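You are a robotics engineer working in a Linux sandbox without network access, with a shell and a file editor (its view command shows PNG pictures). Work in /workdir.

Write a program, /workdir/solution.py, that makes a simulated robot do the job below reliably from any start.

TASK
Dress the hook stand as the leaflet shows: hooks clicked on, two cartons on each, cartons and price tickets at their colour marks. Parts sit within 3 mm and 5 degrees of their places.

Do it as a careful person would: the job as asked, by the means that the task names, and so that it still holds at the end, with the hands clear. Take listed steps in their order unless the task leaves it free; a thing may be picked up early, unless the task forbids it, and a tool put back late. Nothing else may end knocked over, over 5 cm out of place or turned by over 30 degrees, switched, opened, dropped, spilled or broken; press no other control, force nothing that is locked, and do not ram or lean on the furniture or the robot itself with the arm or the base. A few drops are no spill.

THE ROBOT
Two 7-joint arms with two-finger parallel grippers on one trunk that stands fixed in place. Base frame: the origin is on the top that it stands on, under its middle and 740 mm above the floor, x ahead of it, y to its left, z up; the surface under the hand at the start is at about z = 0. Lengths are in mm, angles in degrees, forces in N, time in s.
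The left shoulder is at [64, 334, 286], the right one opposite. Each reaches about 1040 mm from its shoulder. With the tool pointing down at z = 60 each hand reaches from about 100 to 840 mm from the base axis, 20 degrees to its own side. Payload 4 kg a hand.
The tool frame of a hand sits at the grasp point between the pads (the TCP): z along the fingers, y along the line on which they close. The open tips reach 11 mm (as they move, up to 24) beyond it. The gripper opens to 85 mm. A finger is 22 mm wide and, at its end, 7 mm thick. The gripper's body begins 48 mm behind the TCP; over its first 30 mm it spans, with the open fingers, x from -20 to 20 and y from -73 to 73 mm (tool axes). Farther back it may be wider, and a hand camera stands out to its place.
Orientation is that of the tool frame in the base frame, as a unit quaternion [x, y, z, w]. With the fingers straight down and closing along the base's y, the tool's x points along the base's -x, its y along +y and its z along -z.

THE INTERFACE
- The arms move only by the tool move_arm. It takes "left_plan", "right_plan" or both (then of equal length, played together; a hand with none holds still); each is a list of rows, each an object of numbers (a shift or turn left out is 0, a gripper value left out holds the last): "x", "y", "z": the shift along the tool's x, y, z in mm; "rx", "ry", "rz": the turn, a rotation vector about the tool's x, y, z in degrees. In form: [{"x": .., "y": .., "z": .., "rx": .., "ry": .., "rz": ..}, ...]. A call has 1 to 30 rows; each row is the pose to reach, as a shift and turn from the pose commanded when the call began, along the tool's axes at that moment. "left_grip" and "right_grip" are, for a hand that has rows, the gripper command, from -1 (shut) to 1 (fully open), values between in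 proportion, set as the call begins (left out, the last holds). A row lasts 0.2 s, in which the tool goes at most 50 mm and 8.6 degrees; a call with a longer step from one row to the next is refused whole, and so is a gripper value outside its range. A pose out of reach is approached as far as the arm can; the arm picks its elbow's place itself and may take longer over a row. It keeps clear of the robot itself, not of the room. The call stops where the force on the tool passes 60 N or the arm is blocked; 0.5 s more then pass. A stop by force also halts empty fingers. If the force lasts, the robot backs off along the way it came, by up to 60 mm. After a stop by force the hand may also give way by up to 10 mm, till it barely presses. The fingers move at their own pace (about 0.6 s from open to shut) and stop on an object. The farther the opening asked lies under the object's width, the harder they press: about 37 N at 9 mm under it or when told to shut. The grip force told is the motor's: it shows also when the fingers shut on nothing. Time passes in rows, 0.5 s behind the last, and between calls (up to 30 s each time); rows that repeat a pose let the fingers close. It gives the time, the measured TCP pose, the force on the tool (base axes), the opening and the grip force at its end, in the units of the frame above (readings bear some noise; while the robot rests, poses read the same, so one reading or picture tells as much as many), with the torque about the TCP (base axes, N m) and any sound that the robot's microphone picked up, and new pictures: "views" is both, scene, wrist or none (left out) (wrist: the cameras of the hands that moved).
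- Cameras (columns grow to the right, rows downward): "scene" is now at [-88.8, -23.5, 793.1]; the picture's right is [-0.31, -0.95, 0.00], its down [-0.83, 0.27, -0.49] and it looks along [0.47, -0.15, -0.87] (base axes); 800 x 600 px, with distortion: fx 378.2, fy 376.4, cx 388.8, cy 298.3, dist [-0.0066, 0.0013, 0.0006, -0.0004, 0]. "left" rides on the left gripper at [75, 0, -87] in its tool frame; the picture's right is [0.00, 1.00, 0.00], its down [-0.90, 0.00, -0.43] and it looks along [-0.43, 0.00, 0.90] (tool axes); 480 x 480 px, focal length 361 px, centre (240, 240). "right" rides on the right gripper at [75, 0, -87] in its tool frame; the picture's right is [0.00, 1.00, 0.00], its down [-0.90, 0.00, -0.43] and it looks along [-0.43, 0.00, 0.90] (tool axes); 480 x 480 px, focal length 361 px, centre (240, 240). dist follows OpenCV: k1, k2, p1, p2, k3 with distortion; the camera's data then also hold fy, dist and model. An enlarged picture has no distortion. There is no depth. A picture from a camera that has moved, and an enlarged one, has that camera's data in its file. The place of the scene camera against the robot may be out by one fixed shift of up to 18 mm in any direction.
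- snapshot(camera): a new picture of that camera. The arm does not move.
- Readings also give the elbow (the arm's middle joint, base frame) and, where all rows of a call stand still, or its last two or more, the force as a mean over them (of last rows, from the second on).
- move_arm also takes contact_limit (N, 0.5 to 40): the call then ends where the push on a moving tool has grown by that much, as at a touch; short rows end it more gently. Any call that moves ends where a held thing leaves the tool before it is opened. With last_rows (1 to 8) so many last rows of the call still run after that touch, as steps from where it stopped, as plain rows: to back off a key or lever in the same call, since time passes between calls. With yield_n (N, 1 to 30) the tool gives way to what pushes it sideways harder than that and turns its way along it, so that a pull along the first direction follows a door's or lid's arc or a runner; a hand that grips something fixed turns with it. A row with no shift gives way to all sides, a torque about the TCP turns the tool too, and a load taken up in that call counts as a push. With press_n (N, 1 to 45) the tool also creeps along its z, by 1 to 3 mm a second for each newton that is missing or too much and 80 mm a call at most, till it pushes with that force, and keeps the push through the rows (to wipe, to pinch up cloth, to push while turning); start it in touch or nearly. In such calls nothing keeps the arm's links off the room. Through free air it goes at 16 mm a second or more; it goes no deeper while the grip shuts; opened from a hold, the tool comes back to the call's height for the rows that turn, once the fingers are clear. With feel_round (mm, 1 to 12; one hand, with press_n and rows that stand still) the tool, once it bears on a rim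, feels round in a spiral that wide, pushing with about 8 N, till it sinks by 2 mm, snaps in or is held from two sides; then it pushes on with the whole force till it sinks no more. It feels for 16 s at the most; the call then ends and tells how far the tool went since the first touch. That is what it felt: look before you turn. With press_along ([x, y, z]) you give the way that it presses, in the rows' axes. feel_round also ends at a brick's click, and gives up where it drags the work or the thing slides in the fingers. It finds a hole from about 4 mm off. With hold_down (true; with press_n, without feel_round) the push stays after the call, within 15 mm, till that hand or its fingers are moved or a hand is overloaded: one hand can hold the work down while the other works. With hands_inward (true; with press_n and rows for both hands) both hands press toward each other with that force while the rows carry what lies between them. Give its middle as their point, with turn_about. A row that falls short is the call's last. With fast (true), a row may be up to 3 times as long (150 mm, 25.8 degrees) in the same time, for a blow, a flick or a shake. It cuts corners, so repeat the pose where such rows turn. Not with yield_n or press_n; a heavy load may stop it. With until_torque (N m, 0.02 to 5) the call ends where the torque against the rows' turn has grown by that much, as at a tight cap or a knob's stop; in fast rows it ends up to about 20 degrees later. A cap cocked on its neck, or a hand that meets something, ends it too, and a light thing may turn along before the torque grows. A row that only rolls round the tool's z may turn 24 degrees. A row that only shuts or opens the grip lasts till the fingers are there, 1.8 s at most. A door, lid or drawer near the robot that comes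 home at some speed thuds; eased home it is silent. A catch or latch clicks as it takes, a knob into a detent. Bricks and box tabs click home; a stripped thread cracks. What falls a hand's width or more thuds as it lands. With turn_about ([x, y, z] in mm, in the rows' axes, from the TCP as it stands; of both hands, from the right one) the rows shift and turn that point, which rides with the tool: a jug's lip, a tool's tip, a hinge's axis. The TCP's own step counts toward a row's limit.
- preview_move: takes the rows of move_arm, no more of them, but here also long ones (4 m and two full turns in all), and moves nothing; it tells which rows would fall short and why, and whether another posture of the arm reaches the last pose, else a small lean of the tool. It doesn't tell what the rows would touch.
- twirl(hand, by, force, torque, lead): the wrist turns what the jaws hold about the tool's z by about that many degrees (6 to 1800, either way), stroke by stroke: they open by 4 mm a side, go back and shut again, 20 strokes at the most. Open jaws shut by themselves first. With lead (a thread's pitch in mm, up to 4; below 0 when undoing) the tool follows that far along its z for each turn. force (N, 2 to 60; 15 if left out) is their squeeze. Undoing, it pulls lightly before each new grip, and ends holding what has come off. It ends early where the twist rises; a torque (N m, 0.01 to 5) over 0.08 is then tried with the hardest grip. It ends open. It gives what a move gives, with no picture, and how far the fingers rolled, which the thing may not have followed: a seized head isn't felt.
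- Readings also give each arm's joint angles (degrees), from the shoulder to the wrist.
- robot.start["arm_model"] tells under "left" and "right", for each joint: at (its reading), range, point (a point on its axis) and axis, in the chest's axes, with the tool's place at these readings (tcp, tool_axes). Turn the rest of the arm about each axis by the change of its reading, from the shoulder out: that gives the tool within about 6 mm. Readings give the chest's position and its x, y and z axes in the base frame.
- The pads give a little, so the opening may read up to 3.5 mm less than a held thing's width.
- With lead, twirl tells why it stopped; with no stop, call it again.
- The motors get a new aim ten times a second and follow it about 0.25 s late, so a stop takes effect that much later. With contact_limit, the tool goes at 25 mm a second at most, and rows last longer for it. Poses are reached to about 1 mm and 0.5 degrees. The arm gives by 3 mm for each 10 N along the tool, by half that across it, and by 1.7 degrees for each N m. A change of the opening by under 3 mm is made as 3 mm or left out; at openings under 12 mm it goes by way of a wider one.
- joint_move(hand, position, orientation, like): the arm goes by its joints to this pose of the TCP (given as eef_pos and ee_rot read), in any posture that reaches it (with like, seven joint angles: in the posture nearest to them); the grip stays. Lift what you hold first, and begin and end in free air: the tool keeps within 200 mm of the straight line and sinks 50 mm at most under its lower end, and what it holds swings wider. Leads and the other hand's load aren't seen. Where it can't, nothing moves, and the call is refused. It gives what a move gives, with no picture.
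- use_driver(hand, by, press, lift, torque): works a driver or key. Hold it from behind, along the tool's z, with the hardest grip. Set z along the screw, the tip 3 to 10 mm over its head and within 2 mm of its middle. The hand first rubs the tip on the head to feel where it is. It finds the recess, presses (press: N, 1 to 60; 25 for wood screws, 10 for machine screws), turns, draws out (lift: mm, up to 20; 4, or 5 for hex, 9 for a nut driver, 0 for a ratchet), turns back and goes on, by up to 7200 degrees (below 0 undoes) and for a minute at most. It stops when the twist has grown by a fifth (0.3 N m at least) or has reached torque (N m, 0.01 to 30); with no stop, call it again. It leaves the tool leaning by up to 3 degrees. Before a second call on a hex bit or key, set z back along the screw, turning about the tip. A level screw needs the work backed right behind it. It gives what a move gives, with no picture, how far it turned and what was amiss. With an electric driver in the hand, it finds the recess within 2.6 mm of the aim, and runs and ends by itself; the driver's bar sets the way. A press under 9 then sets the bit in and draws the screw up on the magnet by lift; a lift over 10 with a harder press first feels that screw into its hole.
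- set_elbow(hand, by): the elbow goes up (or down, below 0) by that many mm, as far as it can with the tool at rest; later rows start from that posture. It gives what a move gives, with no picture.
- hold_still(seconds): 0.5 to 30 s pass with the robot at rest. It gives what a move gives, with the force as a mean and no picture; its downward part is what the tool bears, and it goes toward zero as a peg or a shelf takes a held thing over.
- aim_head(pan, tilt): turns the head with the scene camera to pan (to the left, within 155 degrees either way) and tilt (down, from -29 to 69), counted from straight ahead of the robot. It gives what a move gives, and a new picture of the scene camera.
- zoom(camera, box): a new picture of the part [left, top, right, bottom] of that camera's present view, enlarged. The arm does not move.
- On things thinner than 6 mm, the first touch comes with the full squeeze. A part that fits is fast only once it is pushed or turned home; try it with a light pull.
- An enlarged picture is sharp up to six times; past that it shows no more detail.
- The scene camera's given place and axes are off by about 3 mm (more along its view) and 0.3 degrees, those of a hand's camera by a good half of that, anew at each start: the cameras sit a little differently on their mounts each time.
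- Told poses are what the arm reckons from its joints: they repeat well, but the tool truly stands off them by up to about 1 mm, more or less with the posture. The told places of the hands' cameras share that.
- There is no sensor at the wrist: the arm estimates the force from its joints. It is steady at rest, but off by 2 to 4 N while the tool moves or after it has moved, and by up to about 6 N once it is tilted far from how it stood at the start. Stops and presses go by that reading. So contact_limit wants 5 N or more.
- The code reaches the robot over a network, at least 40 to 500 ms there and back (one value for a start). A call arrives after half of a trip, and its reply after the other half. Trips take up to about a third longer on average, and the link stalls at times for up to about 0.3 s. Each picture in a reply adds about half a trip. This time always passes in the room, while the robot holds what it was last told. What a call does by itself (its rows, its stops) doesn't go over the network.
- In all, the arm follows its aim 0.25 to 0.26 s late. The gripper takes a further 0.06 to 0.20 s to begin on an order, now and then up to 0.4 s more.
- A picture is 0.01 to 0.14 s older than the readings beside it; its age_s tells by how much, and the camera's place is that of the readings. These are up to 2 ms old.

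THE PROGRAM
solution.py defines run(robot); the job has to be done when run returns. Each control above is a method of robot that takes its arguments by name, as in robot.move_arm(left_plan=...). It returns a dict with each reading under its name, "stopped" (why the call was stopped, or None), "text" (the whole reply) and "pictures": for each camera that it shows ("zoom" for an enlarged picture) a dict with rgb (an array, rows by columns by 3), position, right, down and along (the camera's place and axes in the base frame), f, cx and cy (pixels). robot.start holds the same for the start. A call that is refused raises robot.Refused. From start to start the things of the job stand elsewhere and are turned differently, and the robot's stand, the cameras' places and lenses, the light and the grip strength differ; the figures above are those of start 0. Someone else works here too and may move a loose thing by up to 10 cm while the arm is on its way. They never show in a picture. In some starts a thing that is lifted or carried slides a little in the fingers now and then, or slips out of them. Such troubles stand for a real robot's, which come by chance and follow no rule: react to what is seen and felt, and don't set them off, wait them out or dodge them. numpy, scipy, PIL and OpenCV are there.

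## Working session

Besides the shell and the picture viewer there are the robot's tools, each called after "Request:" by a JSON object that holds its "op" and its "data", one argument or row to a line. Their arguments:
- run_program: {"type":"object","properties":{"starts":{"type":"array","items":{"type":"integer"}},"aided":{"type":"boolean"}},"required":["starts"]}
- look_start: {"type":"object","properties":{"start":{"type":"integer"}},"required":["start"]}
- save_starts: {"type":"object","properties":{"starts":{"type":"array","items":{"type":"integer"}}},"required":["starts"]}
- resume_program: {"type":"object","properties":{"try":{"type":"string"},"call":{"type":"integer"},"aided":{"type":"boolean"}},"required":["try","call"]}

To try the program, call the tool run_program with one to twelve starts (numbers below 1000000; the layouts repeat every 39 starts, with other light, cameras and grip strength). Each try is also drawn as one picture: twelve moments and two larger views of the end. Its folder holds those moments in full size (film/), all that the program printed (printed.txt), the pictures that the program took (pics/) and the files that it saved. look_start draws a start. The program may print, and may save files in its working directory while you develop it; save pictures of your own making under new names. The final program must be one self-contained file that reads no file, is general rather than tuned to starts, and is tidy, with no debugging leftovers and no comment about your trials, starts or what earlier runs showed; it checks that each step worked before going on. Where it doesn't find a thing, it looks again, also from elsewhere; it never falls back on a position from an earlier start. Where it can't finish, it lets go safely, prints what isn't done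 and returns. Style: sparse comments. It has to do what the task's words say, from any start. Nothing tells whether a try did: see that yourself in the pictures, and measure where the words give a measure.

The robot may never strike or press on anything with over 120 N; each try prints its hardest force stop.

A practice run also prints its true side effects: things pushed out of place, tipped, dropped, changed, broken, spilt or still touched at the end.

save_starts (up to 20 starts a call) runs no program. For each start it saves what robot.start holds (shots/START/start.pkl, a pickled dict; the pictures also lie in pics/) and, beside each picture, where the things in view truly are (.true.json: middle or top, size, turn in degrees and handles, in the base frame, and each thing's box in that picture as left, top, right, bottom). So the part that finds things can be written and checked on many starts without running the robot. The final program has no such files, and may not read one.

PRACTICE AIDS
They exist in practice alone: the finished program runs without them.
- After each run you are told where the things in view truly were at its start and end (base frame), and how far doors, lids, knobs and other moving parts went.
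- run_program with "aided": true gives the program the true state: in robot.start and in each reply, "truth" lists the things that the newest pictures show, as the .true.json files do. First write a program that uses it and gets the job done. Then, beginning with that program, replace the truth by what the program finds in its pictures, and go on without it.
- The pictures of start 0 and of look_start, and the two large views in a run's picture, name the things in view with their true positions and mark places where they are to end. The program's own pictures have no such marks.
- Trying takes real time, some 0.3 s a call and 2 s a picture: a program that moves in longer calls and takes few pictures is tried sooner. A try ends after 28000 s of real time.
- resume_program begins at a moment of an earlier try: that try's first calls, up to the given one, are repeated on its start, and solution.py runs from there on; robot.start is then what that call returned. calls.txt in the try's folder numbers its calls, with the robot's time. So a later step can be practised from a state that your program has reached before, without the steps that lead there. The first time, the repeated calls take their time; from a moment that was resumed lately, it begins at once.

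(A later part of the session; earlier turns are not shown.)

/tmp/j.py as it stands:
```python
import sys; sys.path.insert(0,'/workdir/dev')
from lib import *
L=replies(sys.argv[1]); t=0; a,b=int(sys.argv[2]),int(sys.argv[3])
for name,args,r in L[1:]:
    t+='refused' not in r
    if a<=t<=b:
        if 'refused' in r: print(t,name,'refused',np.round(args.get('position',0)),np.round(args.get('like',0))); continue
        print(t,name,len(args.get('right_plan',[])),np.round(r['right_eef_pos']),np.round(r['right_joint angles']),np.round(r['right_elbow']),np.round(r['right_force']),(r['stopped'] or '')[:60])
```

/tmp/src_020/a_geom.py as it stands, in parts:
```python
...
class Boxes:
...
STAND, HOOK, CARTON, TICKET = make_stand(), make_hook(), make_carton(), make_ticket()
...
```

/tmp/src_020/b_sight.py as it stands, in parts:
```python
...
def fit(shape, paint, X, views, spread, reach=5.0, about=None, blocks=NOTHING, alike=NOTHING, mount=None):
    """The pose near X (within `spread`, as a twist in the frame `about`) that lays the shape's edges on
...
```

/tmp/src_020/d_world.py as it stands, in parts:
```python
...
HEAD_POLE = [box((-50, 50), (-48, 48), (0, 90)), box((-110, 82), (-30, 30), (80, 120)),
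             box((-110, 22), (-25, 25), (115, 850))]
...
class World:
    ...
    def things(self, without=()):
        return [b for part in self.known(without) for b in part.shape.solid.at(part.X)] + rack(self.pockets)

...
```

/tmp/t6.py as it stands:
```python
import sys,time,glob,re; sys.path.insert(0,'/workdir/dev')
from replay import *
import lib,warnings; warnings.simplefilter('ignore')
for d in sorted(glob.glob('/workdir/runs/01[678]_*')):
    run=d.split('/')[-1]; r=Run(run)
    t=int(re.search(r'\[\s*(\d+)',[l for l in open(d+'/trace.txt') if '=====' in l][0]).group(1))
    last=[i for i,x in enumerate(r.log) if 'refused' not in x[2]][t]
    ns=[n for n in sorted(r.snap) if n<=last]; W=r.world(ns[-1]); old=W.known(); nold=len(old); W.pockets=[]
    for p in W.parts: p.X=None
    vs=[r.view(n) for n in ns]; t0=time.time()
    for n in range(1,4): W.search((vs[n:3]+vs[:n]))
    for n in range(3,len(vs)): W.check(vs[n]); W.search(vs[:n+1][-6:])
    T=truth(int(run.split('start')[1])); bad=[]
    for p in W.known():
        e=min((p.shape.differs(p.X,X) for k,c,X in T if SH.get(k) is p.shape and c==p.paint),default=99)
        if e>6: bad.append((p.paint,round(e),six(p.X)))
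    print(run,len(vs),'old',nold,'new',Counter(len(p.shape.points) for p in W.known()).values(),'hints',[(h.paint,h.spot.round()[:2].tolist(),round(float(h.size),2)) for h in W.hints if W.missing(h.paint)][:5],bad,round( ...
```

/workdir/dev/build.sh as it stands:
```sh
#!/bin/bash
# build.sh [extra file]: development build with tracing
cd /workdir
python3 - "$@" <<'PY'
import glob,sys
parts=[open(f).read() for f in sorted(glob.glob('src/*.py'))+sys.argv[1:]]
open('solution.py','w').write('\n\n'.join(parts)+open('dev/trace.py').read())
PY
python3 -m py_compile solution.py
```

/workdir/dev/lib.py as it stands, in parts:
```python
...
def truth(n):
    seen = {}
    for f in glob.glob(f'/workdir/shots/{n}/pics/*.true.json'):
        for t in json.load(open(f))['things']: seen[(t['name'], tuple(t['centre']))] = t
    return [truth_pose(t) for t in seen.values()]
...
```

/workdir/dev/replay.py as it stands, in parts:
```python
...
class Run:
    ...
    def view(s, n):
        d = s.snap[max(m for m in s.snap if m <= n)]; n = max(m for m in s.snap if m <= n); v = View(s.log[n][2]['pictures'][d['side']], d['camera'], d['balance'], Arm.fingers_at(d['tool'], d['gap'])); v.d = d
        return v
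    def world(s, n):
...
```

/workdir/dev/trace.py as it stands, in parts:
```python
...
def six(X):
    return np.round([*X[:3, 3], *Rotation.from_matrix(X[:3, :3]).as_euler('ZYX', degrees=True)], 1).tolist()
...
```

View /workdir/runs/020_start3/film.png

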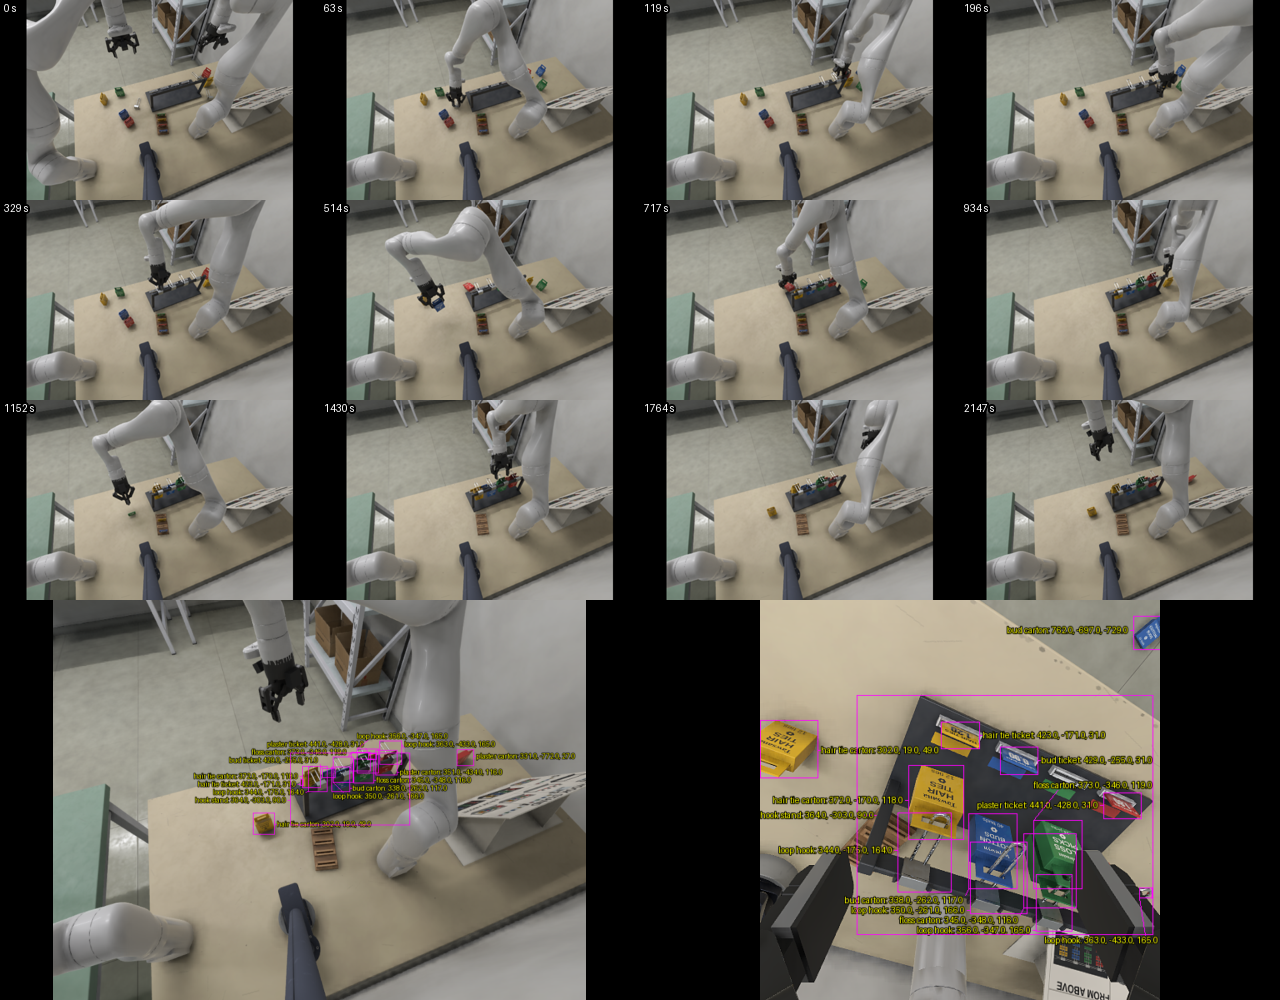

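```bash
cd /workdir && grep -n "stand \[" runs/020_start3/trace.txt | grep -v HARNESS | awk '{print $1,$2,$3,$4,$5,$6,$7,$8}' | cut -d: -f2 | awk 'NR%6==1' | head -30; python3 /tmp/j.py 020_start3 470 480; grep -n "HARNESS drop" runs/020_start3/trace.txt | cut -c1-200
```

```text
[ 16 69.0] stand [304.1, -298.1, -0.2, 0.1,
[ 58 149.8] stand [304.4, -298.1, 0.0, 0.1,
[135 382.7] stand [315.2, -305.5, 0.1, 3.9, 0.0,
[149 419.0] stand [315.5, -305.5, 0.2, 4.0, 0.0,
[191 526.6] stand [315.2, -306.0, 0.2, 3.9, 0.0,
[242 691.8] stand [315.5, -305.6, 0.3, 4.0, -0.0,
[250 709.5] stand [315.7, -305.9, 0.2, 4.0, 0.0,
[293 805.8] stand [315.4, -305.7, 0.2, 4.0, 0.0,
[339 956.0] stand [315.6, -305.8, 0.2, 4.0, 0.0,
[381 1106.2] stand [315.5, -305.3, 0.2, 4.0, 0.0,
[429 1224.9] stand [316.0, -305.5, 0.1, 4.0, -0.0,
[496 1423.4] stand [314.7, -306.0, 0.1, 4.2, 0.0,
[554 1563.7] stand [314.1, -305.2, -0.2, 4.3, 0.0,
[608 1711.9] stand [314.2, -306.0, -0.1, 4.3, 0.0,
[628 1756.0] stand [314.0, -305.7, 0.1, 4.3, 0.0,
[682 1949.2] stand [314.9, -305.7, -0.1, 4.3, -0.0,
470 move_arm 17 [ 423. -248.  144.] [ 12.  59.  20.  68. -22. 111.  -1.] [ 415. -258.  500.] [-2.  1. -0.] 
471 move_arm 3 [ 422. -245.   91.] [ 13.  64.  19.  68. -22. 106.  -2.] [ 431. -251.  469.] [-1.  1.  0.] 
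472 move_arm 4 [ 349. -231.   40.] [ 16.  63.  18.  86. -23.  90.   1.] [ 423. -233.  476.] [-2.  0.  1.] 
473 move_arm 3 [ 350. -232.   38.] [ 16.  63.  18.  86. -23.  90.   1.] [ 424. -233.  474.] [-0.  2.  2.] stopped in row 3 (right hand): the force on the tool changed
474 move_arm 8 [ 373. -215.   38.] [  8.  62.  19.  90. -37.  88.  -6.] [ 430. -285.  481.] [-2.  2.  2.] 
475 move_arm 1 [ 373. -214.   50.] [  8.  61.  19.  91. -36.  89.  -6.] [ 425. -284.  491.] [-1.  2. -1.] 
476 move_arm 5 [ 413. -242.   84.] [  5.  60.  20.  81. -34.  97. -10.] [ 425. -305.  494.] [-2.  3. -1.] 
477 move_arm 5 [ 413. -242.  145.] [  6.  54.  21.  81. -33. 103. -12.] [ 401. -302.  531.] [-2.  1. -0.] 
478 move_arm 26 [ 325. -166.  408.] [ 22.  -0.   6.  90. -15.  92.  98.] [  61. -336.  707.] [ 0. -0.  1.] 
479 move_arm 5 [ 342. -223.  241.] [ 18.   8.  14. 114. -18.  67. 124.] [ 116. -317.  703.] [-1.  0.  0.] 
480 move_arm 21 [ 493. -309.  193.] [ 14.  51.  44.  70. -35. 106.  -1.] [ 381. -258.  549.] [-3.  0. -0.] 
35:[ 16   69.0] HARNESS drop metal [305.4, -428.0, 198.7, 0.2, -0.0, -0.2] stand [0.9, -129.8, 198.9, 0.0, -0.0, -0.2]
179:[120  341.8] HARNESS drop red [386.1, -140.6, 199.0, 15.5, -1.3, -0.1] stand [81.6, 159.8, 199.2, 11.6, -1.3, -0.1]
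235:[158  436.2] HARNESS drop blue [432.7, -643.1, 201.7, 87.4, -5.8, -3.5] stand [92.8, -344.9, 201.3, 83.3, -5.8, -3.5]
276:[185  514.9] HARNESS drop blue [301.5, 63.4, 174.1, 20.9, 0.2, 0.0] stand [11.4, 369.2, 173.9, 16.9, 0.2, 0.0]
561:[398 1147.5] HARNESS drop green [299.9, 19.5, 42.9, 4.2, 0.6, 0.2] stand [6.9, 325.1, 42.7, 0.3, 0.6, 0.2]
583:[413 1191.5] HARNESS drop green [391.4, -318.4, 198.9, 34.2, -6.9, 2.0] stand [74.8, -18.3, 198.7, 30.2, -6.9, 2.0]
638:[445 1265.2] HARNESS drop yellow [299.6, 17.5, 12.5, 3.6, 0.5, -0.3] stand [6.0, 323.4, 12.4, -0.3, 0.5, -0.3]
711:[490 1412.4] HARNESS drop green [498.6, -134.3, 135.1, -151.1, -62.7, -178.5] stand [194.2, 158.1, 134.9, -155.1, -62.7, -178.5]
894:[614 1726.1] HARNESS drop red [315.0, -706.9, 200.1, 3.4, 0.1, -0.2] stand [-29.3, -399.9, 200.1, -0.9, 0.1, -0.2]
```

```bash
cd /workdir && cat dev/lib.py dev/replay.py; ls dev; cat dev/buildh.sh
```

```text
"""Loads the program's parts into one namespace, and saved pictures / truth."""
import glob, json, pickle, sys, os
import numpy as np, cv2
def source():
    return '\n\n'.join(open(f).read() for f in sorted(glob.glob('/workdir/src/*.py')))
for _f in sorted(glob.glob('/workdir/src/*.py')):
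    exec(compile(open(_f).read(), _f, 'exec'), globals())
def picture(path):
    path = path[:-4] if path.endswith('.png') else path
    c = json.load(open(path + '.json'))
    for k in ('position', 'right', 'down', 'along'): c[k] = np.array(c[k], float)
    c['rgb'] = cv2.imread(path + '.png')[:, :, ::-1].copy()
    return c
def start(n): return pickle.load(open(f'/workdir/shots/{n}/start.pkl', 'rb'))
NAMES = {'plaster': 'red', 'floss': 'green', 'bud': 'blue', 'hair tie': 'yellow'}
def truth_pose(t):
    c = t['centre']
    if 'hook' in t['name'] and 'stand' not in t['name']:
        return 'hook', 'metal', pose(c[0], c[1], 0.6, t['yaw'] - 90) @ pose(-40, 0, 0, pitch=5)
    for k in ('carton', 'ticket'):
        if t['name'].endswith(k):
            return k, NAMES[t['name'][:-len(k) - 1]], pose(c[0], c[1], t['foot_top_z'][0], t['yaw'] - 90)
    if 'hook stand' in t['name']:
        return 'stand', 'dark', pose(c[0], c[1], 0, t['yaw'] - 90) @ pose(-50)
    return t['name'], None, pose(*c, t['yaw'])
def truth(n):
    seen = {}
    for f in glob.glob(f'/workdir/shots/{n}/pics/*.true.json'):
        for t in json.load(open(f))['things']: seen[(t['name'], tuple(t['centre']))] = t
    return [truth_pose(t) for t in seen.values()]
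def draw(view, items, k=2, rot=False, blocks=None):
    """items: (shape, X, bgr)"""
    im = cv2.resize(np.clip(view.rgb[:, :, ::-1], 0, 255).astype(np.uint8), None, fx=k, fy=k, interpolation=cv2.INTER_CUBIC)
    for shape, X, col in items:
        e = view.edges(shape, X, 'metal', 1, blocks or NOTHING)
        if e is None: continue
        for (u, v), o in zip(view.project(e[0])[0] * k, e[5]):
            cv2.circle(im, (int((u - .5) * 16), int((v - .5) * 16)), 14 if o else 8, col, -1, cv2.LINE_AA, 4)
    return im[::-1, ::-1].copy() if rot else im
def classes(view):
    col = dict(table=(120, 160, 180), metal=(255, 255, 255), red=(0, 0, 255), green=(0, 200, 0), blue=(255, 80, 0), yellow=(0, 230, 255))
    return np.clip(sum(view.paint(k)[..., None] * np.array(c) for k, c in col.items()), 0, 255).astype(np.uint8)
def grid(ims, cols, path='/tmp/m.png'):
    h, w = max(i.shape[0] for i in ims), max(i.shape[1] for i in ims)
    ims = [np.pad(i, ((0, h - i.shape[0]), (0, w - i.shape[1]), (0, 0))) for i in ims]
    while len(ims) % cols: ims.append(ims[0] * 0)
    cv2.imwrite(path, np.vstack([np.hstack(ims[i:i + cols]) for i in range(0, len(ims), cols)]))
def six(X):
    return np.round([*X[:3, 3], *Rotation.from_matrix(X[:3, :3]).as_euler('ZYX', degrees=True)], 1).tolist()
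np.set_printoptions(suppress=True, linewidth=200)
def replies(run):
    out = []
    with open(f'/workdir/runs/{run}/replies.pkl', 'rb') as f:
        while True:
            try: name, args, r = pickle.load(f)
            except EOFError: return out
            for p in (r.get('pictures') or {}).values(): p['rgb'] = cv2.imdecode(p['rgb'], 1)
            out.append((name, args, r))
class Fake:
    class Refused(Exception): pass
    class End(BaseException): pass
    def __init__(s, run, upto=10**9):
        s.log = replies(run); s.start = s.log[0][2]; s.i = 0; s.upto = upto
    def __getattr__(s, name):
        def call(**args):
            s.i += 1
            if s.i >= min(len(s.log), s.upto + 1): raise Fake.End('end of record')
            n, a, r = s.log[s.i]
            if n != name: raise Fake.End(f'call {s.i}: recorded {n}, now {name}')
            if 'refused' in r: raise Fake.Refused(r['refused'])
            return r
        return call
def views_of(run, side):
    R = Fake(run); arm = Arm(R, side); out = []
    for i, (name, a, r) in enumerate(R.log[1:], 1):
        if side in (r.get('pictures') or {}) and side + '_eef_pos' in r:
            arm.take_in(r); v = arm.develop(); v.n = i; v.tool = arm.tool; out.append(v)
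    return R, arm, out

NOTES = False
def note(*a):
    if NOTES: print(*a)
"""Replays a run's replies through the run's own solution.py; keeps, for each picture, the view and the world as it stood after it."""
import sys, pickle, copy, os, re
sys.path.insert(0, '/workdir/dev')
import lib
from lib import *
def snapshots(run):
    cache = f'/tmp/snap_{run}.pkl'
    if not os.path.exists(cache):
        src = open(f'/workdir/runs/{run}/solution.py').read().split('# ---- development only')[0]
        G = dict(note=lambda *a: None, six=six, __name__='old'); exec(src, G)
        R = Fake(run); out = {}; D = []
        kinds = {G['HOOK']: 'hook', G['CARTON']: 'carton', G['TICKET']: 'ticket'}
        class Tap:
            start, Refused = R.start, R.Refused
            def __getattr__(s, name):
                def call(**a):
                    keep(); return getattr(R, name)(**a)
                return call
        def keep():
            if not D or not hasattr(D[0], 'world'): return
            d = D[0]; v = d.arm.view; r = R.log[min(R.i, len(R.log) - 1)][2]
            if v is None or d.arm.side not in (r.get('pictures') or {}): return
            out[R.i] = dict(side=d.arm.side, camera=v.camera, balance=v.balance, hand=v.hand, tool=v.camera @ inv(d.arm.mount), gap=d.arm.gap, stand=d.world.stand, in_hand=d.in_hand,
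                world={k: copy.deepcopy(getattr(d.world, k)) for k in ('bare', 'top', 'room', 'strangers', 'colours', 'pockets') if hasattr(d.world, k)}, shoulder=d.arm.reach.shoulder, mount=d.arm.mount,
                parts=[(kinds[p.shape], p.paint, p.X, p is d.load, p.on_stand) for p in d.world.parts])
        init = G['Scout'].__init__
        def hook(s, robot): D.append(s); init(s, robot)
        G['Scout'].__init__ = hook
        G['print'] = lambda *a: None
        try: G['run'](Tap())
        except BaseException as e: print('replay ended:', repr(e)[:100]); keep()
        pickle.dump(out, open(cache, 'wb'))
    return pickle.load(open(cache, 'rb'))
SH = dict(hook=HOOK, carton=CARTON, ticket=TICKET)
class Run:
    def __init__(s, run):
        s.snap, s.log = snapshots(run), replies(run)
    def view(s, n):
        d = s.snap[max(m for m in s.snap if m <= n)]; n = max(m for m in s.snap if m <= n); v = View(s.log[n][2]['pictures'][d['side']], d['camera'], d['balance'], Arm.fingers_at(d['tool'], d['gap'])); v.d = d
        return v
    def world(s, n):
        d = s.snap[max(m for m in s.snap if m <= n)]; b = np.array([60., -330 if d['side'] == 'right' else 330, 286]); W = World(d['stand'], b, b * (1, -1, 1)); W.load = None
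        W.top = (d['stand'][:2, 3] + (-490, -700), d['stand'][:2, 3] + (250, 700))
        if 'world' in d:
            W = World(d['stand'], d['shoulder'], d['shoulder'] * (1, -1, 1)); W.load = None
            for k, x in d['world'].items(): setattr(W, k, x)
        W.reach = Reach(s.log[0][2]['arm_model'][d['side']], np.array(s.log[0][2]['chest position']))
        for p, (k, c, X, held, on) in zip(W.parts, d['parts']):
            p.X, p.on_stand = X, on
            if held: W.load = p
        return W
    def show(s, n, k=1.25):
        n = max(m for m in s.snap if m <= n)
        v, W = s.view(n), s.world(n); im = draw(v, [], k)
        for p in W.known():
            im = np.where((d := draw(v, [(p.shape, p.X, (255, 0, 255) if p is W.load else (255, 255, 0))], k, blocks=Boxes(W.screens([p])))) != draw(v, [], k), d, im)
        im = np.where((d := draw(v, [(STAND, W.stand, (0, 255, 0))], k, blocks=Boxes(W.things()))) != draw(v, [], k), d, im)
        im = im[::-1, ::-1].copy(); cv2.putText(im, str(n), (5, 20), 0, .7, (255, 255, 255), 2)
        return im
if __name__ == '__main__':
    r = Run(sys.argv[1]); ns = [int(a) for a in sys.argv[2:]]; k = 1.25 if len(ns) < 7 else .94
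    grid([r.show(n, k) for n in ns], 3 if len(ns) < 7 else 4)
ba.py
base.py
build.sh
buildh.sh
cr.py
crop.py
drop.py
edit.py
inhand.py
kin.py
lib.py
meas.py
mont.py
replay.py
slips.py
stands.json
sum.py
t3.py
trace.py
#!/bin/bash
# buildh.sh "(hook,carton,ticket rates)" SALT
cd /workdir; sed -e "s/__RATE__/$1/; s/__SALT__/$2/" dev/drop.py > /tmp/drop_h.py; dev/build.sh /tmp/drop_h.py
```

```bash
cd /workdir && awk -F'[][ ]+' '$2>=60 && $2<=118' runs/020_start3/trace.txt | grep -v "try\|study" | cut -c1-170; grep -n "make_room\|def " /tmp/t6.py | head
```

```text
[ 63  156.6] stand [304.6, -298.2, 0.1, 0.1, 0.0, 0.0] [  0.94 258.     1.  ] 0 0.0
[ 63  156.6]   examine hook at the blue mark [0.2, -0.7, 0.7, -0.3, -0.2, -0.2] [  0.99 116.     0.81] 1
[ 64  159.2]   ! stopped in row 3 (right hand): the force on the tool changed by as much as was asked; the commanded pose now lies on the row's line, as far along as t ['
[ 64  159.2]   press [0.4, 0.1, 0.3, 0.0, 0.1, -0.3] [-1.9  0.8  2.8] heard: snap
[ 66  161.4] ===== hook at the yellow mark
[ 66  161.4] plan drag metal [90.8, -485.4, 0.2, -6.5, 4.8, 0.2] -43.1 [19.9, 40.6, 177.5] (6.0, 2) [105.6, -430.4, 0.2, -6.5, 4.8, 0.2]
[ 67  168.3] travel 1 [106.7, -473.9, 137.8, 15.1, 44.8, -179.8] [1.  0.3] [ -8.  27.  15. 138.  24.  55.  18.] sag 33
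[ 67  168.3]   part [91.6, -485.1, 0.2, -6.8, 4.8, 0.1] [ 0.74 57.    0.67] 1.0
[ 68  173.0]   ! stopped in row 4 (right hand): the force on the tool changed by as much as was asked; the commanded pose now lies on the row's line, as far along as t []
[ 68  173.0]   bear [-0.9, 0.7, -0.1, 0.0, -0.0, -0.3] [-2.2  3.3  4.1]
[ 69  176.4]   drawn [-1.8  1.3  0.6]
[ 71  184.8] travel 2 [72.4, -490.5, 329.1, 36.0, -35.7, -179.9] [1.4 0. ] [-26.  -6.  87. 114. -12.  97. 150.] sag 36
[ 71  184.8] sweep [ 140. -440.   20.] 15
[ 74  196.5] travel 1 [214.8, -416.1, 196.2, 29.7, 19.5, -179.7] [1.4 0.5] [ -3.   3.   6. 131.  13.  62.  31.] sag 3
[ 75  199.8] travel 1 [258.7, -570.9, 156.1, -29.9, 34.4, -179.9] [0.4 0. ] [-29.  37.  22.  97.  -2.  81.  22.] sag 58
[ 76  204.4] travel 1 [191.2, -330.8, 150.5, 59.8, 34.7, 180.0] [1.2 0.2] [ 24.  18. -13. 136.  19.  61.   8.] sag 31
[ 76  204.4]   made out 284 metal [91.0, -481.7, 0.3, -7.9, 4.7, -0.2]
[ 76  204.4] plan drag metal [91.0, -481.7, 0.3, -7.9, 4.7, -0.2] -44.1 [-20.2, 40.7, -177.4] (6.0, 2) [125.5, -414.2, 0.3, -32.9, 4.7, -0.2]
[ 77  213.9] travel 1 [180.8, -491.8, 138.5, -29.4, 44.7, -179.6] [1.1 0.4] [-27.  37.  20. 113.   1.  75.  18.] sag 55
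[ 77  213.9]   part [91.5, -481.7, 0.2, -8.2, 5.1, -0.2] [  0.92 144.     0.71] 0.9
[ 78  219.6]   ! stopped in row 5 (right hand): the force on the tool changed by as much as was asked; the commanded pose now lies on the row's line, as far along as t []
[ 78  219.6]   bear [0.4, -0.5, -1.0, 0.0, -0.0, -0.4] [-0.7  0.6  0.8]
[ 79  222.2]   drawn [-3.1  0.8  1.6]
[ 81  226.7] travel 1 [420.0, -429.6, 156.1, -29.9, 34.6, -179.8] [0.9 0.2] [-13.  44.  12.  82. -11.  90.  -2.] sag 30
[ 82  229.7] travel 1 [230.4, -612.6, 155.3, -30.2, 34.1, 179.9] [1.5 0.3] [-36.  38.  20.  95.   2.  80.  25.] sag 52
[ 83  233.2] travel 1 [232.3, -454.0, 233.0, 30.2, 4.5, -179.7] [1.8 0.4] [-25.  -6.   5. 127.   5.  61.  58.] sag 10
[ 84  236.2] travel 1 [196.7, -359.1, 192.0, 60.0, 19.7, 179.8] [1.3 0.3] [ -4.  -3. -20. 138.  15.  60.  35.] sag 4
[ 84  236.2]   made out 284 metal [113.8, -472.1, 0.5, 8.2, 4.5, 1.0]
[ 84  236.2] plan drag metal [113.8, -472.1, 0.5, 8.2, 4.5, 1.0] -53.3 [19.5, 41.2, 176.5] (6.0, 2) [113.8, -447.1, 0.5, 8.2, 4.5, 1.0]
[ 85  244.8] travel 1 [128.3, -468.7, 138.2, 29.9, 45.1, -179.8] [0.7 0.3] [-11.  27.  -5. 140.  32.  58.   7.] sag 21
[ 85  244.8]   part [114.3, -472.4, 0.1, 8.8, 4.6, 0.5] [ 0.81 52.    0.71] 1.0
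[ 86  249.5]   ! stopped in row 4 (right hand): the force on the tool changed by as much as was asked; the commanded pose now lies on the row's line, as far along as t []
[ 86  249.5]   bear [-2.1, -0.7, 0.5, -0.2, 0.1, 0.3] [-2.5  0.1  4.2]
[ 87  251.5]   drawn [-3.3 -1.4  4.6]
[ 89  256.4] travel 1 [436.3, -263.0, 154.5, 30.0, 34.6, 179.9] [1.7 0. ] [  8.  45. -15.  80.  15.  90.   4.] sag 49
[ 90  260.5] travel 1 [277.4, -360.6, 291.2, 59.9, -15.6, -179.8] [0.9 0.1] [-34. -12.  -3. 122. -17.  72.  97.] sag 1
[ 91  265.3] travel 1 [219.7, -198.6, 216.5, 119.8, 34.7, -179.7] [2.1 0.5] [ -51.  -26. -104.  125.    8.   63.   63.] sag 163
[ 95  280.9] travel 1 [400.8, -420.5, 252.7, -60.5, 34.5, -179.8] [1.8 0.5] [-20.  30.  15.  87. -22.  96. -21.] sag 31
[ 96  286.5] travel 1 [407.5, -114.6, 267.8, 60.2, 34.6, 179.7] [1.9 0.4] [ 32.  41. -17.  67.  19. 108.  12.] sag 47
[ 97  290.5] travel 1 [191.3, -315.9, 196.5, 59.9, 19.5, 180.0] [1.3 0. ] [ 12.  -2. -17. 136.  11.  63.  26.] sag 1
[ 98  293.8] travel 1 [219.8, -441.8, 220.6, -0.1, 4.6, -179.8] [1.2 0.2] [-16.  -7.  14. 130.   4.  60.  28.] sag 17
[ 99  298.0] travel 1 [133.7, -441.2, 238.7, 60.2, -15.6, 180.0] [1.3 0.1] [-25. -18.  42. 133.  -1.  70. 124.] sag 112
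[100  299.3]   made out 284 metal [117.8, -449.3, 0.9, 7.1, 5.7, 0.2]
[100  299.3] plan fit metal [117.8, -449.3, 0.9, 7.1, 5.7, 0.2] 22.0 [0.0, 30.0, 180.0] (52, 2) None
[101  307.1] travel 2 [132.5, -447.2, 137.2, 7.4, 35.7, -179.8] [0.6 0. ] [-15.  21.   8. 137.  17.  56.  16.] sag 10
[101  307.1]   part [118.0, -449.2, 0.5, 7.7, 5.6, -0.1] [ 0.75 80.    0.66] 1.0
[103  313.5]   gap 30.0 41.9 [1.4 0.3]
[105  316.2]   load False [-0.7, 1.1, -0.5, -0.2, 0.7, -0.2] [  0.98 135.     0.76] 1
[106  319.1] travel 1 [315.4, -169.9, 243.0, 0.7, 29.2, -179.6] [1.  0.2] [ 15.  24.  -9.  97.  -8.  86. -21.] sag 24
[106  319.1]   load False [-0.2, 0.0, -0.1, -0.0, 0.3, -0.1] [  0.99 135.     0.71] 1
[106  319.1] stand [315.8, -305.7, -0.1, 3.9, 0.0, 0.0] [  0.87 260.     0.9 ] 0 0.0
[107  320.2]   load False [0.3, 0.0, 0.1, 0.0, -0.3, -0.1] [  0.95 135.     0.69] 1
[107  320.2] stand [315.5, -305.5, -0.0, 3.9, 0.0, -0.0] [  0.81 261.     0.92] 0 0.0
[107  320.2]   line up [0.4, -0.6, -0.2, 0.2, -0.3, -0.2] 0.8
[111  325.4] stand [315.6, -305.6, -0.2, 3.9, 0.0, 0.0] [  0.87 246.     0.95] 0 0.0
[111  325.4]   examine hook at the yellow mark [-0.0, -0.3, 0.9, -0.5, 0.1, -0.4] [  0.98 120.     0.78] 1
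[112  328.0]   ! stopped in row 3 (right hand): the force on the tool changed by as much as was asked; the commanded pose now lies on the row's line, as far along as t ['
[112  328.0]   press [0.3, 0.3, -0.4, 0.2, 0.3, -0.1] [-1.1  1.6  2.9] heard: snap
[114  330.2] ===== back red carton
[114  330.2] plan fit red [234.9, 53.8, -0.9, 23.9, 0.0, -0.1] 24.0 [0.0, 20.0, 180.0] (76, 2) None
[115  332.6] travel 1 [239.2, 56.6, 131.7, 23.6, 20.0, 179.7] [1.3 0.2] [ 46.  40. -18.  89.  -0.  69. -38.] sag 59
[115  332.6]   part [235.9, 53.0, -0.8, 23.8, -0.0, -0.0] [  1.   135.     0.93] 1.4
[117  337.1]   gap 53.2 14.5 [0.7 0.3]
```

```bash
cd /workdir && cat > /tmp/st.py <<'EOF'
import sys; sys.path.insert(0,'/workdir/dev')
from replay import *
r=Run(sys.argv[1]); a,b=int(sys.argv[2]),int(sys.argv[3])
for n in sorted(r.snap):
    if a<=n<=b:
        v,W=r.view(n),r.world(n)
        f=fit(STAND,'stand',W.stand,[v],(15,15,.7,.15,.15,4),14,blocks=Boxes(W.things()+HEAD_POLE))
        print(n,six(f.X),np.round(f[1:],2))
EOF
python3 /tmp/st.py 020_start3 64 106; python3 /tmp/j.py 020_start3 66 101 | cut -c1-150
```

```text
67 [304.6, -298.2, 0.1, 0.1, 0.0, 0.0] [0. 0. 0.]
71 [305.2, -298.7, 0.4, 0.1, -0.1, 0.0] [  0.94 467.     0.98]
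74 [306.1, -298.7, -0.3, -0.8, -0.1, 0.0] [ 0.81 43.    1.  ]
75 [296.8, -308.0, 0.3, 3.6, 0.1, -0.0] [ 0.59 79.    0.98]
76 [305.4, -298.4, 0.1, -0.3, -0.0, 0.0] [ 1. 59.  0.]
77 [304.6, -298.2, 0.1, 0.1, 0.0, 0.0] [0. 0. 0.]
81 [315.0, -305.5, 0.1, 3.7, -0.1, 0.1] [  0.93 569.     1.  ]
82 [309.8, -292.4, 0.1, 0.6, 0.0, -0.0] [0. 0. 0.]
83 [320.7, -303.5, -0.0, -1.8, -0.1, -0.0] [  0.38 130.    -0.15]
84 [307.2, -320.9, 0.2, 2.1, 0.0, -0.0] [ 0.27 91.    0.9 ]
85 [304.6, -298.2, 0.1, 0.1, 0.0, 0.0] [0. 0. 0.]
89 [311.4, -297.0, 0.5, -1.1, 0.0, -0.1] [  0.54 592.     0.95]
90 [311.9, -299.9, 0.4, 0.5, -0.1, -0.0] [  0.46 597.     0.89]
91 [314.4, -305.2, 0.0, 4.0, 0.0, 0.0] [  0.88 722.     0.98]
95 [315.7, -305.9, 0.1, 4.0, 0.0, 0.0] [  0.92 772.     0.97]
96 [309.4, -303.3, -0.2, 1.2, 0.0, 0.1] [   0.54 1045.      0.93]
97 [316.8, -318.3, 0.2, -1.4, 0.0, -0.0] [ 0.44 96.    1.  ]
98 [314.5, -296.4, 0.2, -2.9, 0.0, 0.0] [ 0.21 76.    0.75]
99 [306.3, -306.7, 0.0, 3.7, -0.0, 0.0] [  0.45 119.     0.96]
101 [304.6, -298.2, 0.1, 0.1, 0.0, 0.0] [0. 0. 0.]
105 [304.6, -298.2, 0.1, 0.1, 0.0, 0.0] [0. 0. 0.]
106 [315.8, -305.6, -0.1, 4.0, 0.0, 0.0] [  0.86 259.     0.9 ]
66 move_arm 1 [ 302. -255.  256.] [ 15.  11.   3. 108.  -4.  81. -10.] [ 140. -315.  699.] [-2. -0.  0.] 
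67 move_arm 10 [ 106. -474.  138.] [ -8.  27.  15. 138.  24.  55.  18.] [ 251. -361.  660.] [-3.  1.  2.] 
68 move_arm 4 [ 107. -475.   53.] [ -7.  45.  15. 140.  25.  36.  11.] [ 357. -374.  581.] [-2.  3.  4.] stopped in row 4 (right hand): the force on t
69 move_arm 14 [ 123. -420.   52.] [ -0.  45.   9. 139.  17.  40.   7.] [ 357. -338.  584.] [-2.  1.  1.] 
70 move_arm 6 [ 122. -419.  138.] [ -1.  27.   8. 138.  16.  58.  11.] [ 252. -337.  660.] [-2.  1.  1.] 
71 move_arm 27 [  72. -490.  329.] [-26.  -6.  87. 114. -12.  97. 150.] [  23. -325.  705.] [0. 1. 0.] 
72 move_arm 3 [  72. -491.  420.] [-33. -14.  68. 100. -13. 111. 132.] [ -22. -287.  696.] [0. 0. 1.] 
73 joint_move 0 [ 420. -330.  420.] [ 2.  6.  3. 79. -0. 95.  1.] [ 106. -334.  704.] [-2.  2.  3.] 
74 move_arm 10 [ 214. -416.  196.] [ -3.   3.   6. 131.  13.  62.  31.] [  81. -336.  706.] [-2.  0.  0.] 
75 move_arm 10 [ 259. -571.  156.] [-29.  37.  22.  97.  -2.  81.  22.] [ 283. -460.  619.] [-0.  2. -0.] 
76 move_arm 15 [ 191. -332.  151.] [ 24.  18. -13. 136.  19.  61.   8.] [ 182. -283.  686.] [-1.  1.  2.] 
77 move_arm 14 [ 181. -492.  139.] [-27.  37.  20. 113.   1.  75.  18.] [ 283. -452.  622.] [-1.  1.  0.] 
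78 move_arm 5 [ 183. -492.   28.] [-28.  52.  18. 113.  -4.  60.  18.] [ 351. -494.  541.] [-1.  1.  1.] stopped in row 5 (right hand): the force on t
79 move_arm 10 [ 204. -463.   28.] [-37.  53.  18. 113. -17.  64.  13.] [ 326. -535.  539.] [-3.  1.  2.] 
80 move_arm 8 [ 203. -462.  138.] [-34.  37.  21. 113. -12.  78.   9.] [ 269. -481.  618.] [-1.  2.  0.] 
81 move_arm 8 [ 421. -430.  156.] [-13.  44.  12.  82. -11.  90.  -2.] [ 342. -402.  590.] [-2.  2. -1.] 
82 move_arm 8 [ 231. -613.  156.] [-36.  38.  20.  95.   2.  80.  25.] [ 267. -489.  616.] [-0.  1. -1.] 
83 move_arm 11 [ 232. -454.  233.] [-25.  -6.   5. 127.   5.  61.  58.] [  17. -316.  704.] [-1.  0.  1.] 
84 move_arm 8 [ 196. -360.  192.] [ -4.  -3. -20. 138.  15.  60.  35.] [  35. -334.  706.] [-2.  2.  0.] 
85 move_arm 7 [ 128. -469.  138.] [-11.  27.  -5. 140.  32.  58.   7.] [ 244. -372.  662.] [-2.  0.  1.] 
86 move_arm 4 [ 127. -469.   54.] [ -7.  45.  -2. 142.  43.  40.  -8.] [ 355. -372.  583.] [-2.  0.  4.] stopped in row 4 (right hand): the force on t
87 move_arm 7 [ 129. -445.   53.] [ -4.  45.  -4. 142.  39.  41. -10.] [ 358. -355.  581.] [-3. -1.  5.] 
88 move_arm 6 [ 131. -443.  138.] [ -7.  27. -10. 140.  29.  59.   2.] [ 247. -359.  662.] [-3.  0.  0.] 
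89 move_arm 12 [ 436. -264.  154.] [  8.  45. -15.  80.  15.  90.   4.] [ 355. -294.  584.] [-2.  1. -1.] 
90 move_arm 13 [ 277. -361.  291.] [-34. -12.  -3. 122. -17.  72.  97.] [ -18. -283.  697.] [-0.  2.  0.] 
91 move_arm 16 [ 220. -201.  216.] [ -51.  -26. -104.  125.    8.   63.   63.] [ -68. -194.  663.] [-0.  1.  2.] 
92 set_elbow 0 [ 220. -201.  217.] [ -95.  -11. -164.  126.   25.   69.   37.] [  50. -249.  699.] [-2.  0.  2.] 
93 move_arm 5 [ 218. -201.  419.] [ -76.    3. -149.   98.   27.  108.   49.] [  48. -352.  706.] [0. 1. 2.] 
94 joint_move 0 [ 420. -330.  420.] [-2.  7. -2. 79.  0. 95.  0.] [ 108. -337.  704.] [-1.  0.  0.] 
95 move_arm 10 [ 402. -421.  253.] [-20.  30.  15.  87. -22.  96. -21.] [ 260. -409.  648.] [-1.  2.  1.] 
96 move_arm 17 [ 407. -116.  268.] [ 32.  41. -17.  67.  19. 108.  12.] [ 295. -192.  607.] [-2.  1.  1.] 
97 move_arm 9 [ 191. -317.  197.] [ 12.  -2. -17. 136.  11.  63.  26.] [  45. -339.  706.] [-1. -0.  0.] 
98 move_arm 10 [ 221. -442.  220.] [-16.  -7.  14. 130.   4.  60.  28.] [  14. -322.  704.] [-1.  1.  1.] 
99 move_arm 11 [ 134. -441.  239.] [-25. -18.  42. 133.  -1.  70. 124.] [ -60. -283.  686.] [-1.  2.  1.] 
100 set_elbow 0 [ 133. -442.  239.] [-35. -16.  35. 133.  -3.  70. 130.] [ -35. -272.  692.] [-0. -0.  1.] 
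101 move_arm 25 [ 133. -447.  137.] [-15.  21.   8. 137.  17.  56.  16.] [ 204. -374.  679.] [-2.  0.  0.] <string>:2349: UserWarning: Gimbal lock detected. Setting third angle to zero since it is not possible to uniquely determine all angles.
```

```bash
cd /workdir && awk -F'[][ ]+' '$2<=20' runs/020_start4/trace.txt | grep -v "try" | cut -c1-170; grep -n "lost\|found 372\|made out 372" runs/020_start4/trace.txt | cut -c1-150; python3 - <<'EOF'
import sys; sys.path.insert(0,'dev')
from lib import *
for k,c,X in truth(4): print(k,c,six(X))
EOF
```

```text
[  0    0.0] REFUSED joint_move it found no way there; nothing moved
[  3   18.1] travel 1 [285.2, -377.8, 331.1, -65.2, 4.4, 179.9] [0.6 0. ] [-24.  -8.  -6. 110.  -4.  82. -46.] sag 3
[  4   20.8] travel 1 [362.7, -256.1, 331.9, -0.1, 4.3, 179.9] [1.2 0.1] [ -6.   4. -20.  98.   0.  82. -14.] sag 16
[  5   23.5] travel 1 [286.3, -137.0, 332.4, 65.0, 4.4, -179.9] [1.3 0.2] [  9.   3. -35.  99.   3.  82.  21.] sag 17
[  5   23.5] calibrate [154.2, -249.6, -0.0, 0.1, 0.0, 0.0] [   0.89 3312.      0.96] ['red', 'green', 'blue', 'yellow'] [42. 42. 42. 42.] [42. 42. 42. 42.]
[  5   23.5]   found 176 yellow [27.4, -125.4, 8.5, 160.2, -0.3, -0.6] [  0.8  132.     0.95]
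[  5   23.5]   found 284 metal [232.9, -0.4, 0.5, 2.4, 5.1, -0.3] [  0.65 179.     0.65]
[  5   23.5]   found 176 green [60.7, -138.0, 8.0, -18.9, 0.1, -0.4] [ 0.81 99.    0.77]
[  5   23.5]   found 372 blue [139.2, 15.4, -0.3, 108.2, -0.3, 0.1] [  0.97 206.     0.86]
[  6   30.5] travel 1 [96.1, -35.7, 195.8, 29.7, 19.7, 179.8] [0.7 0.3] [ 49.  20. -27. 111.  -6.  65. -43.] sag 56
[  6   30.5]   found 176 red [-7.4, -113.8, 7.3, 160.8, -0.2, -0.4] [ 0.9  79.    0.71]
[  6   30.5]   found 176 blue [-40.2, -101.5, 7.9, 160.5, 0.0, -0.3] [ 0.91 56.    0.54]
[  7   34.4] travel 1 [236.4, -430.6, 153.9, 30.3, 34.2, -179.7] [2.  0.4] [ -0.  22.   3. 125.  19.  63.  21.] sag 0
[  7   34.4]   found 372 yellow [210.3, -575.8, -1.8, 121.9, 0.4, 0.4] [  0.97 150.     1.  ]
[  7   34.4]   found 284 metal [54.9, -513.0, -0.1, -8.6, 5.4, 0.1] [  0.74 229.     0.6 ]
[  8   37.7] travel 1 [458.6, -441.9, 155.4, 30.1, 34.4, -180.0] [0.4 0. ] [-1. 44.  3. 81. 16. 85. 28.] sag 3
[  8   37.7] study metal [ 318. -510.   22.] 810
[  9   43.5] travel 1 [228.1, -562.2, 219.2, 29.8, -45.4, 179.8] [2.  0.4] [-80.  20.  18. 122. -42.  77. 152.] sag 30
[  9   43.5] study metal [ 322. -523.   11.] 654
[ 10   49.7] travel 1 [410.2, -673.9, 145.7, -59.5, 34.9, -179.7] [1.7 0.6] [-38.  62.  32.  49. -28. 110.   2.] sag 67
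[ 10   49.7]   found 372 red [318.2, -648.5, -0.8, 56.7, 0.3, 0.2] [  0.94 271.     0.91]
[ 10   49.7] study metal [ 311. -526.   24.] 653
[ 11   56.7] travel 1 [310.9, -349.1, 157.4, 89.9, 34.9, 179.9] [3.3 0.4] [ 35.  19.   4. 131.  35.  55.  32.] sag 3
[ 11   56.7]   found 372 green [198.2, -775.5, -1.7, 136.2, -0.1, 0.1] [  0.92 158.     0.85]
[ 11   56.7] study metal [ 323. -526.   13.] 477
[ 11   56.7]   made out 284 metal [294.7, -519.0, -0.4, -16.1, 4.6, -1.5]
[ 12   62.0] travel 1 [281.4, -667.8, 156.5, 90.0, 34.3, 180.0] [1.4 0. ] [-11.  19.  32. 135.  69.  18.  65.] sag 52
[ 12   62.0]   found 372 blue [307.3, -790.2, -1.2, 48.8, -0.3, -0.1] [  0.96 307.     0.86]
[ 13   74.5] travel 1 [65.7, -559.0, 155.0, -30.1, 34.6, 179.9] [1.8 0. ] [-34.  28.  41. 122.   6.  62.  40.] sag 97
[ 14   75.7]   found 284 metal [-1.2, -617.6, -0.6, 23.4, 5.0, -0.4] [  0.8  205.     0.64]
[ 16   84.7] travel 1 [203.7, 212.3, 407.1, 160.9, -15.3, -179.8] [1.5 0.4] [ 56.  42. -39.  34.  11. 107.  79.] sag 65
[ 16   84.7] sweep [240. 200.  20.] 13
[ 16   84.7]   found 372 red [195.5, 223.1, -0.1, 31.9, 0.1, -0.0] [ 1. 48.  1.]
[ 16   84.7]   found 372 green [305.9, 90.4, -0.2, 14.4, -0.6, -0.1] [ 0.96 99.    0.99]
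[ 16   84.7]   found 372 yellow [272.6, 267.3, -0.2, 129.3, -0.3, -0.1] [ 0.89 54.    0.95]
[ 16   84.7] ===== hook at the red mark
[ 16   84.7] plan fit metal [294.7, -519.0, -0.4, -16.1, 4.6, -1.5] 24.0 [0.0, 20.0, 180.0] (52, 2) None
[ 17   92.1] travel 1 [308.3, -520.2, 136.3, -16.3, 24.8, 178.6] [3.1 0.4] [-24.  31.  10. 106.   4.  67.  15.] sag 20
[ 17   92.1]   part [294.7, -518.7, -0.3, -16.4, 4.4, -0.7] [  0.82 116.     0.66] 0.7
[ 19   98.6]   gap 30.0 26.6 [1.  0.5]
9:[  5   23.5]   found 372 blue [139.2, 15.4, -0.3, 108.2, -0.3, 0.1] [  0.97 206.     0.86]
14:[  7   34.4]   found 372 yellow [210.3, -575.8, -1.8, 121.9, 0.4, 0.4] [  0.97 150.     1.  ]
21:[ 10   49.7]   found 372 red [318.2, -648.5, -0.8, 56.7, 0.3, 0.2] [  0.94 271.     0.91]
25:[ 11   56.7]   found 372 green [198.2, -775.5, -1.7, 136.2, -0.1, 0.1] [  0.92 158.     0.85]
30:[ 12   62.0]   found 372 blue [307.3, -790.2, -1.2, 48.8, -0.3, -0.1] [  0.96 307.     0.86]
35:[ 16   84.7]   found 372 red [195.5, 223.1, -0.1, 31.9, 0.1, -0.0] [ 1. 48.  1.]
36:[ 16   84.7]   found 372 green [305.9, 90.4, -0.2, 14.4, -0.6, -0.1] [ 0.96 99.    0.99]
37:[ 16   84.7]   found 372 yellow [272.6, 267.3, -0.2, 129.3, -0.3, -0.1] [ 0.89 54.    0.95]
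405:[285  938.0]   made out 372 red [195.6, 221.6, -0.2, 34.1, -0.6, 0.4]
466:[323 1045.3]   made out 372 blue [311.3, -771.9, -0.5, 47.0, -0.1, 0.1]
518:[356 1124.3]   made out 372 yellow [260.7, -92.6, 22.3, 6.4, -89.5, -16.8]
529:[366 1152.5]   lost blue [140.2, 14.3, -0.8, 109.2, 0.6, 0.2] [ 0.   36.   -0.75]
585:[411 1306.5]   made out 372 red [251.5, -377.2, 11.5, 175.5, -0.0, -0.0]
940:[665 2305.2]   lost yellow [44.7, -120.6, 7.9, 177.2, 0.8, -0.6] [ 0.27 81.    0.79]
1039:[699 2411.3]   made out 372 blue [139.0, 15.5, -0.7, 108.8, -0.7, 0.4]
1150:[774 2701.3]   lost red [472.2, -445.4, 1.5, 50.1, -90.0, 0.0] [ 0.02 88.   -0.83]
1167:[778 2715.2]   made out 372 red [306.0, -194.7, 25.8, -40.5, -0.5, -90.0]
carton red [319.0, -648.0, 0.0, 56.0, 0.0, 0.0]
carton red [197.0, 223.0, 0.0, 32.0, 0.0, 0.0]
ticket red [-6.0, -115.0, 8.0, -19.0, 0.0, 0.0]
carton green [307.0, 90.0, 0.0, 14.0, 0.0, 0.0]
carton green [200.0, -774.0, 0.0, 136.0, 0.0, 0.0]
ticket green [62.0, -138.0, 8.0, -19.0, 0.0, 0.0]
carton blue [308.0, -788.0, 0.0, 49.0, 0.0, 0.0]
carton blue [141.0, 15.0, 0.0, -71.0, 0.0, 0.0]
ticket blue [-40.0, -103.0, 8.0, -19.0, 0.0, 0.0]
carton yellow [274.0, 267.0, 0.0, -50.0, 0.0, 0.0]
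carton yellow [212.0, -575.0, 0.0, 122.0, 0.0, 0.0]
ticket yellow [28.0, -126.0, 8.0, -19.0, 0.0, 0.0]
hook metal [295.7, -519.3, 0.6, -17.0, 5.0, -0.0]
hook metal [54.5, -512.7, 0.6, -9.0, 5.0, 0.0]
hook metal [0.5, -618.3, 0.6, 24.0, 5.0, 0.0]
hook metal [234.1, -1.1, 0.6, 3.0, 5.0, 0.0]
```

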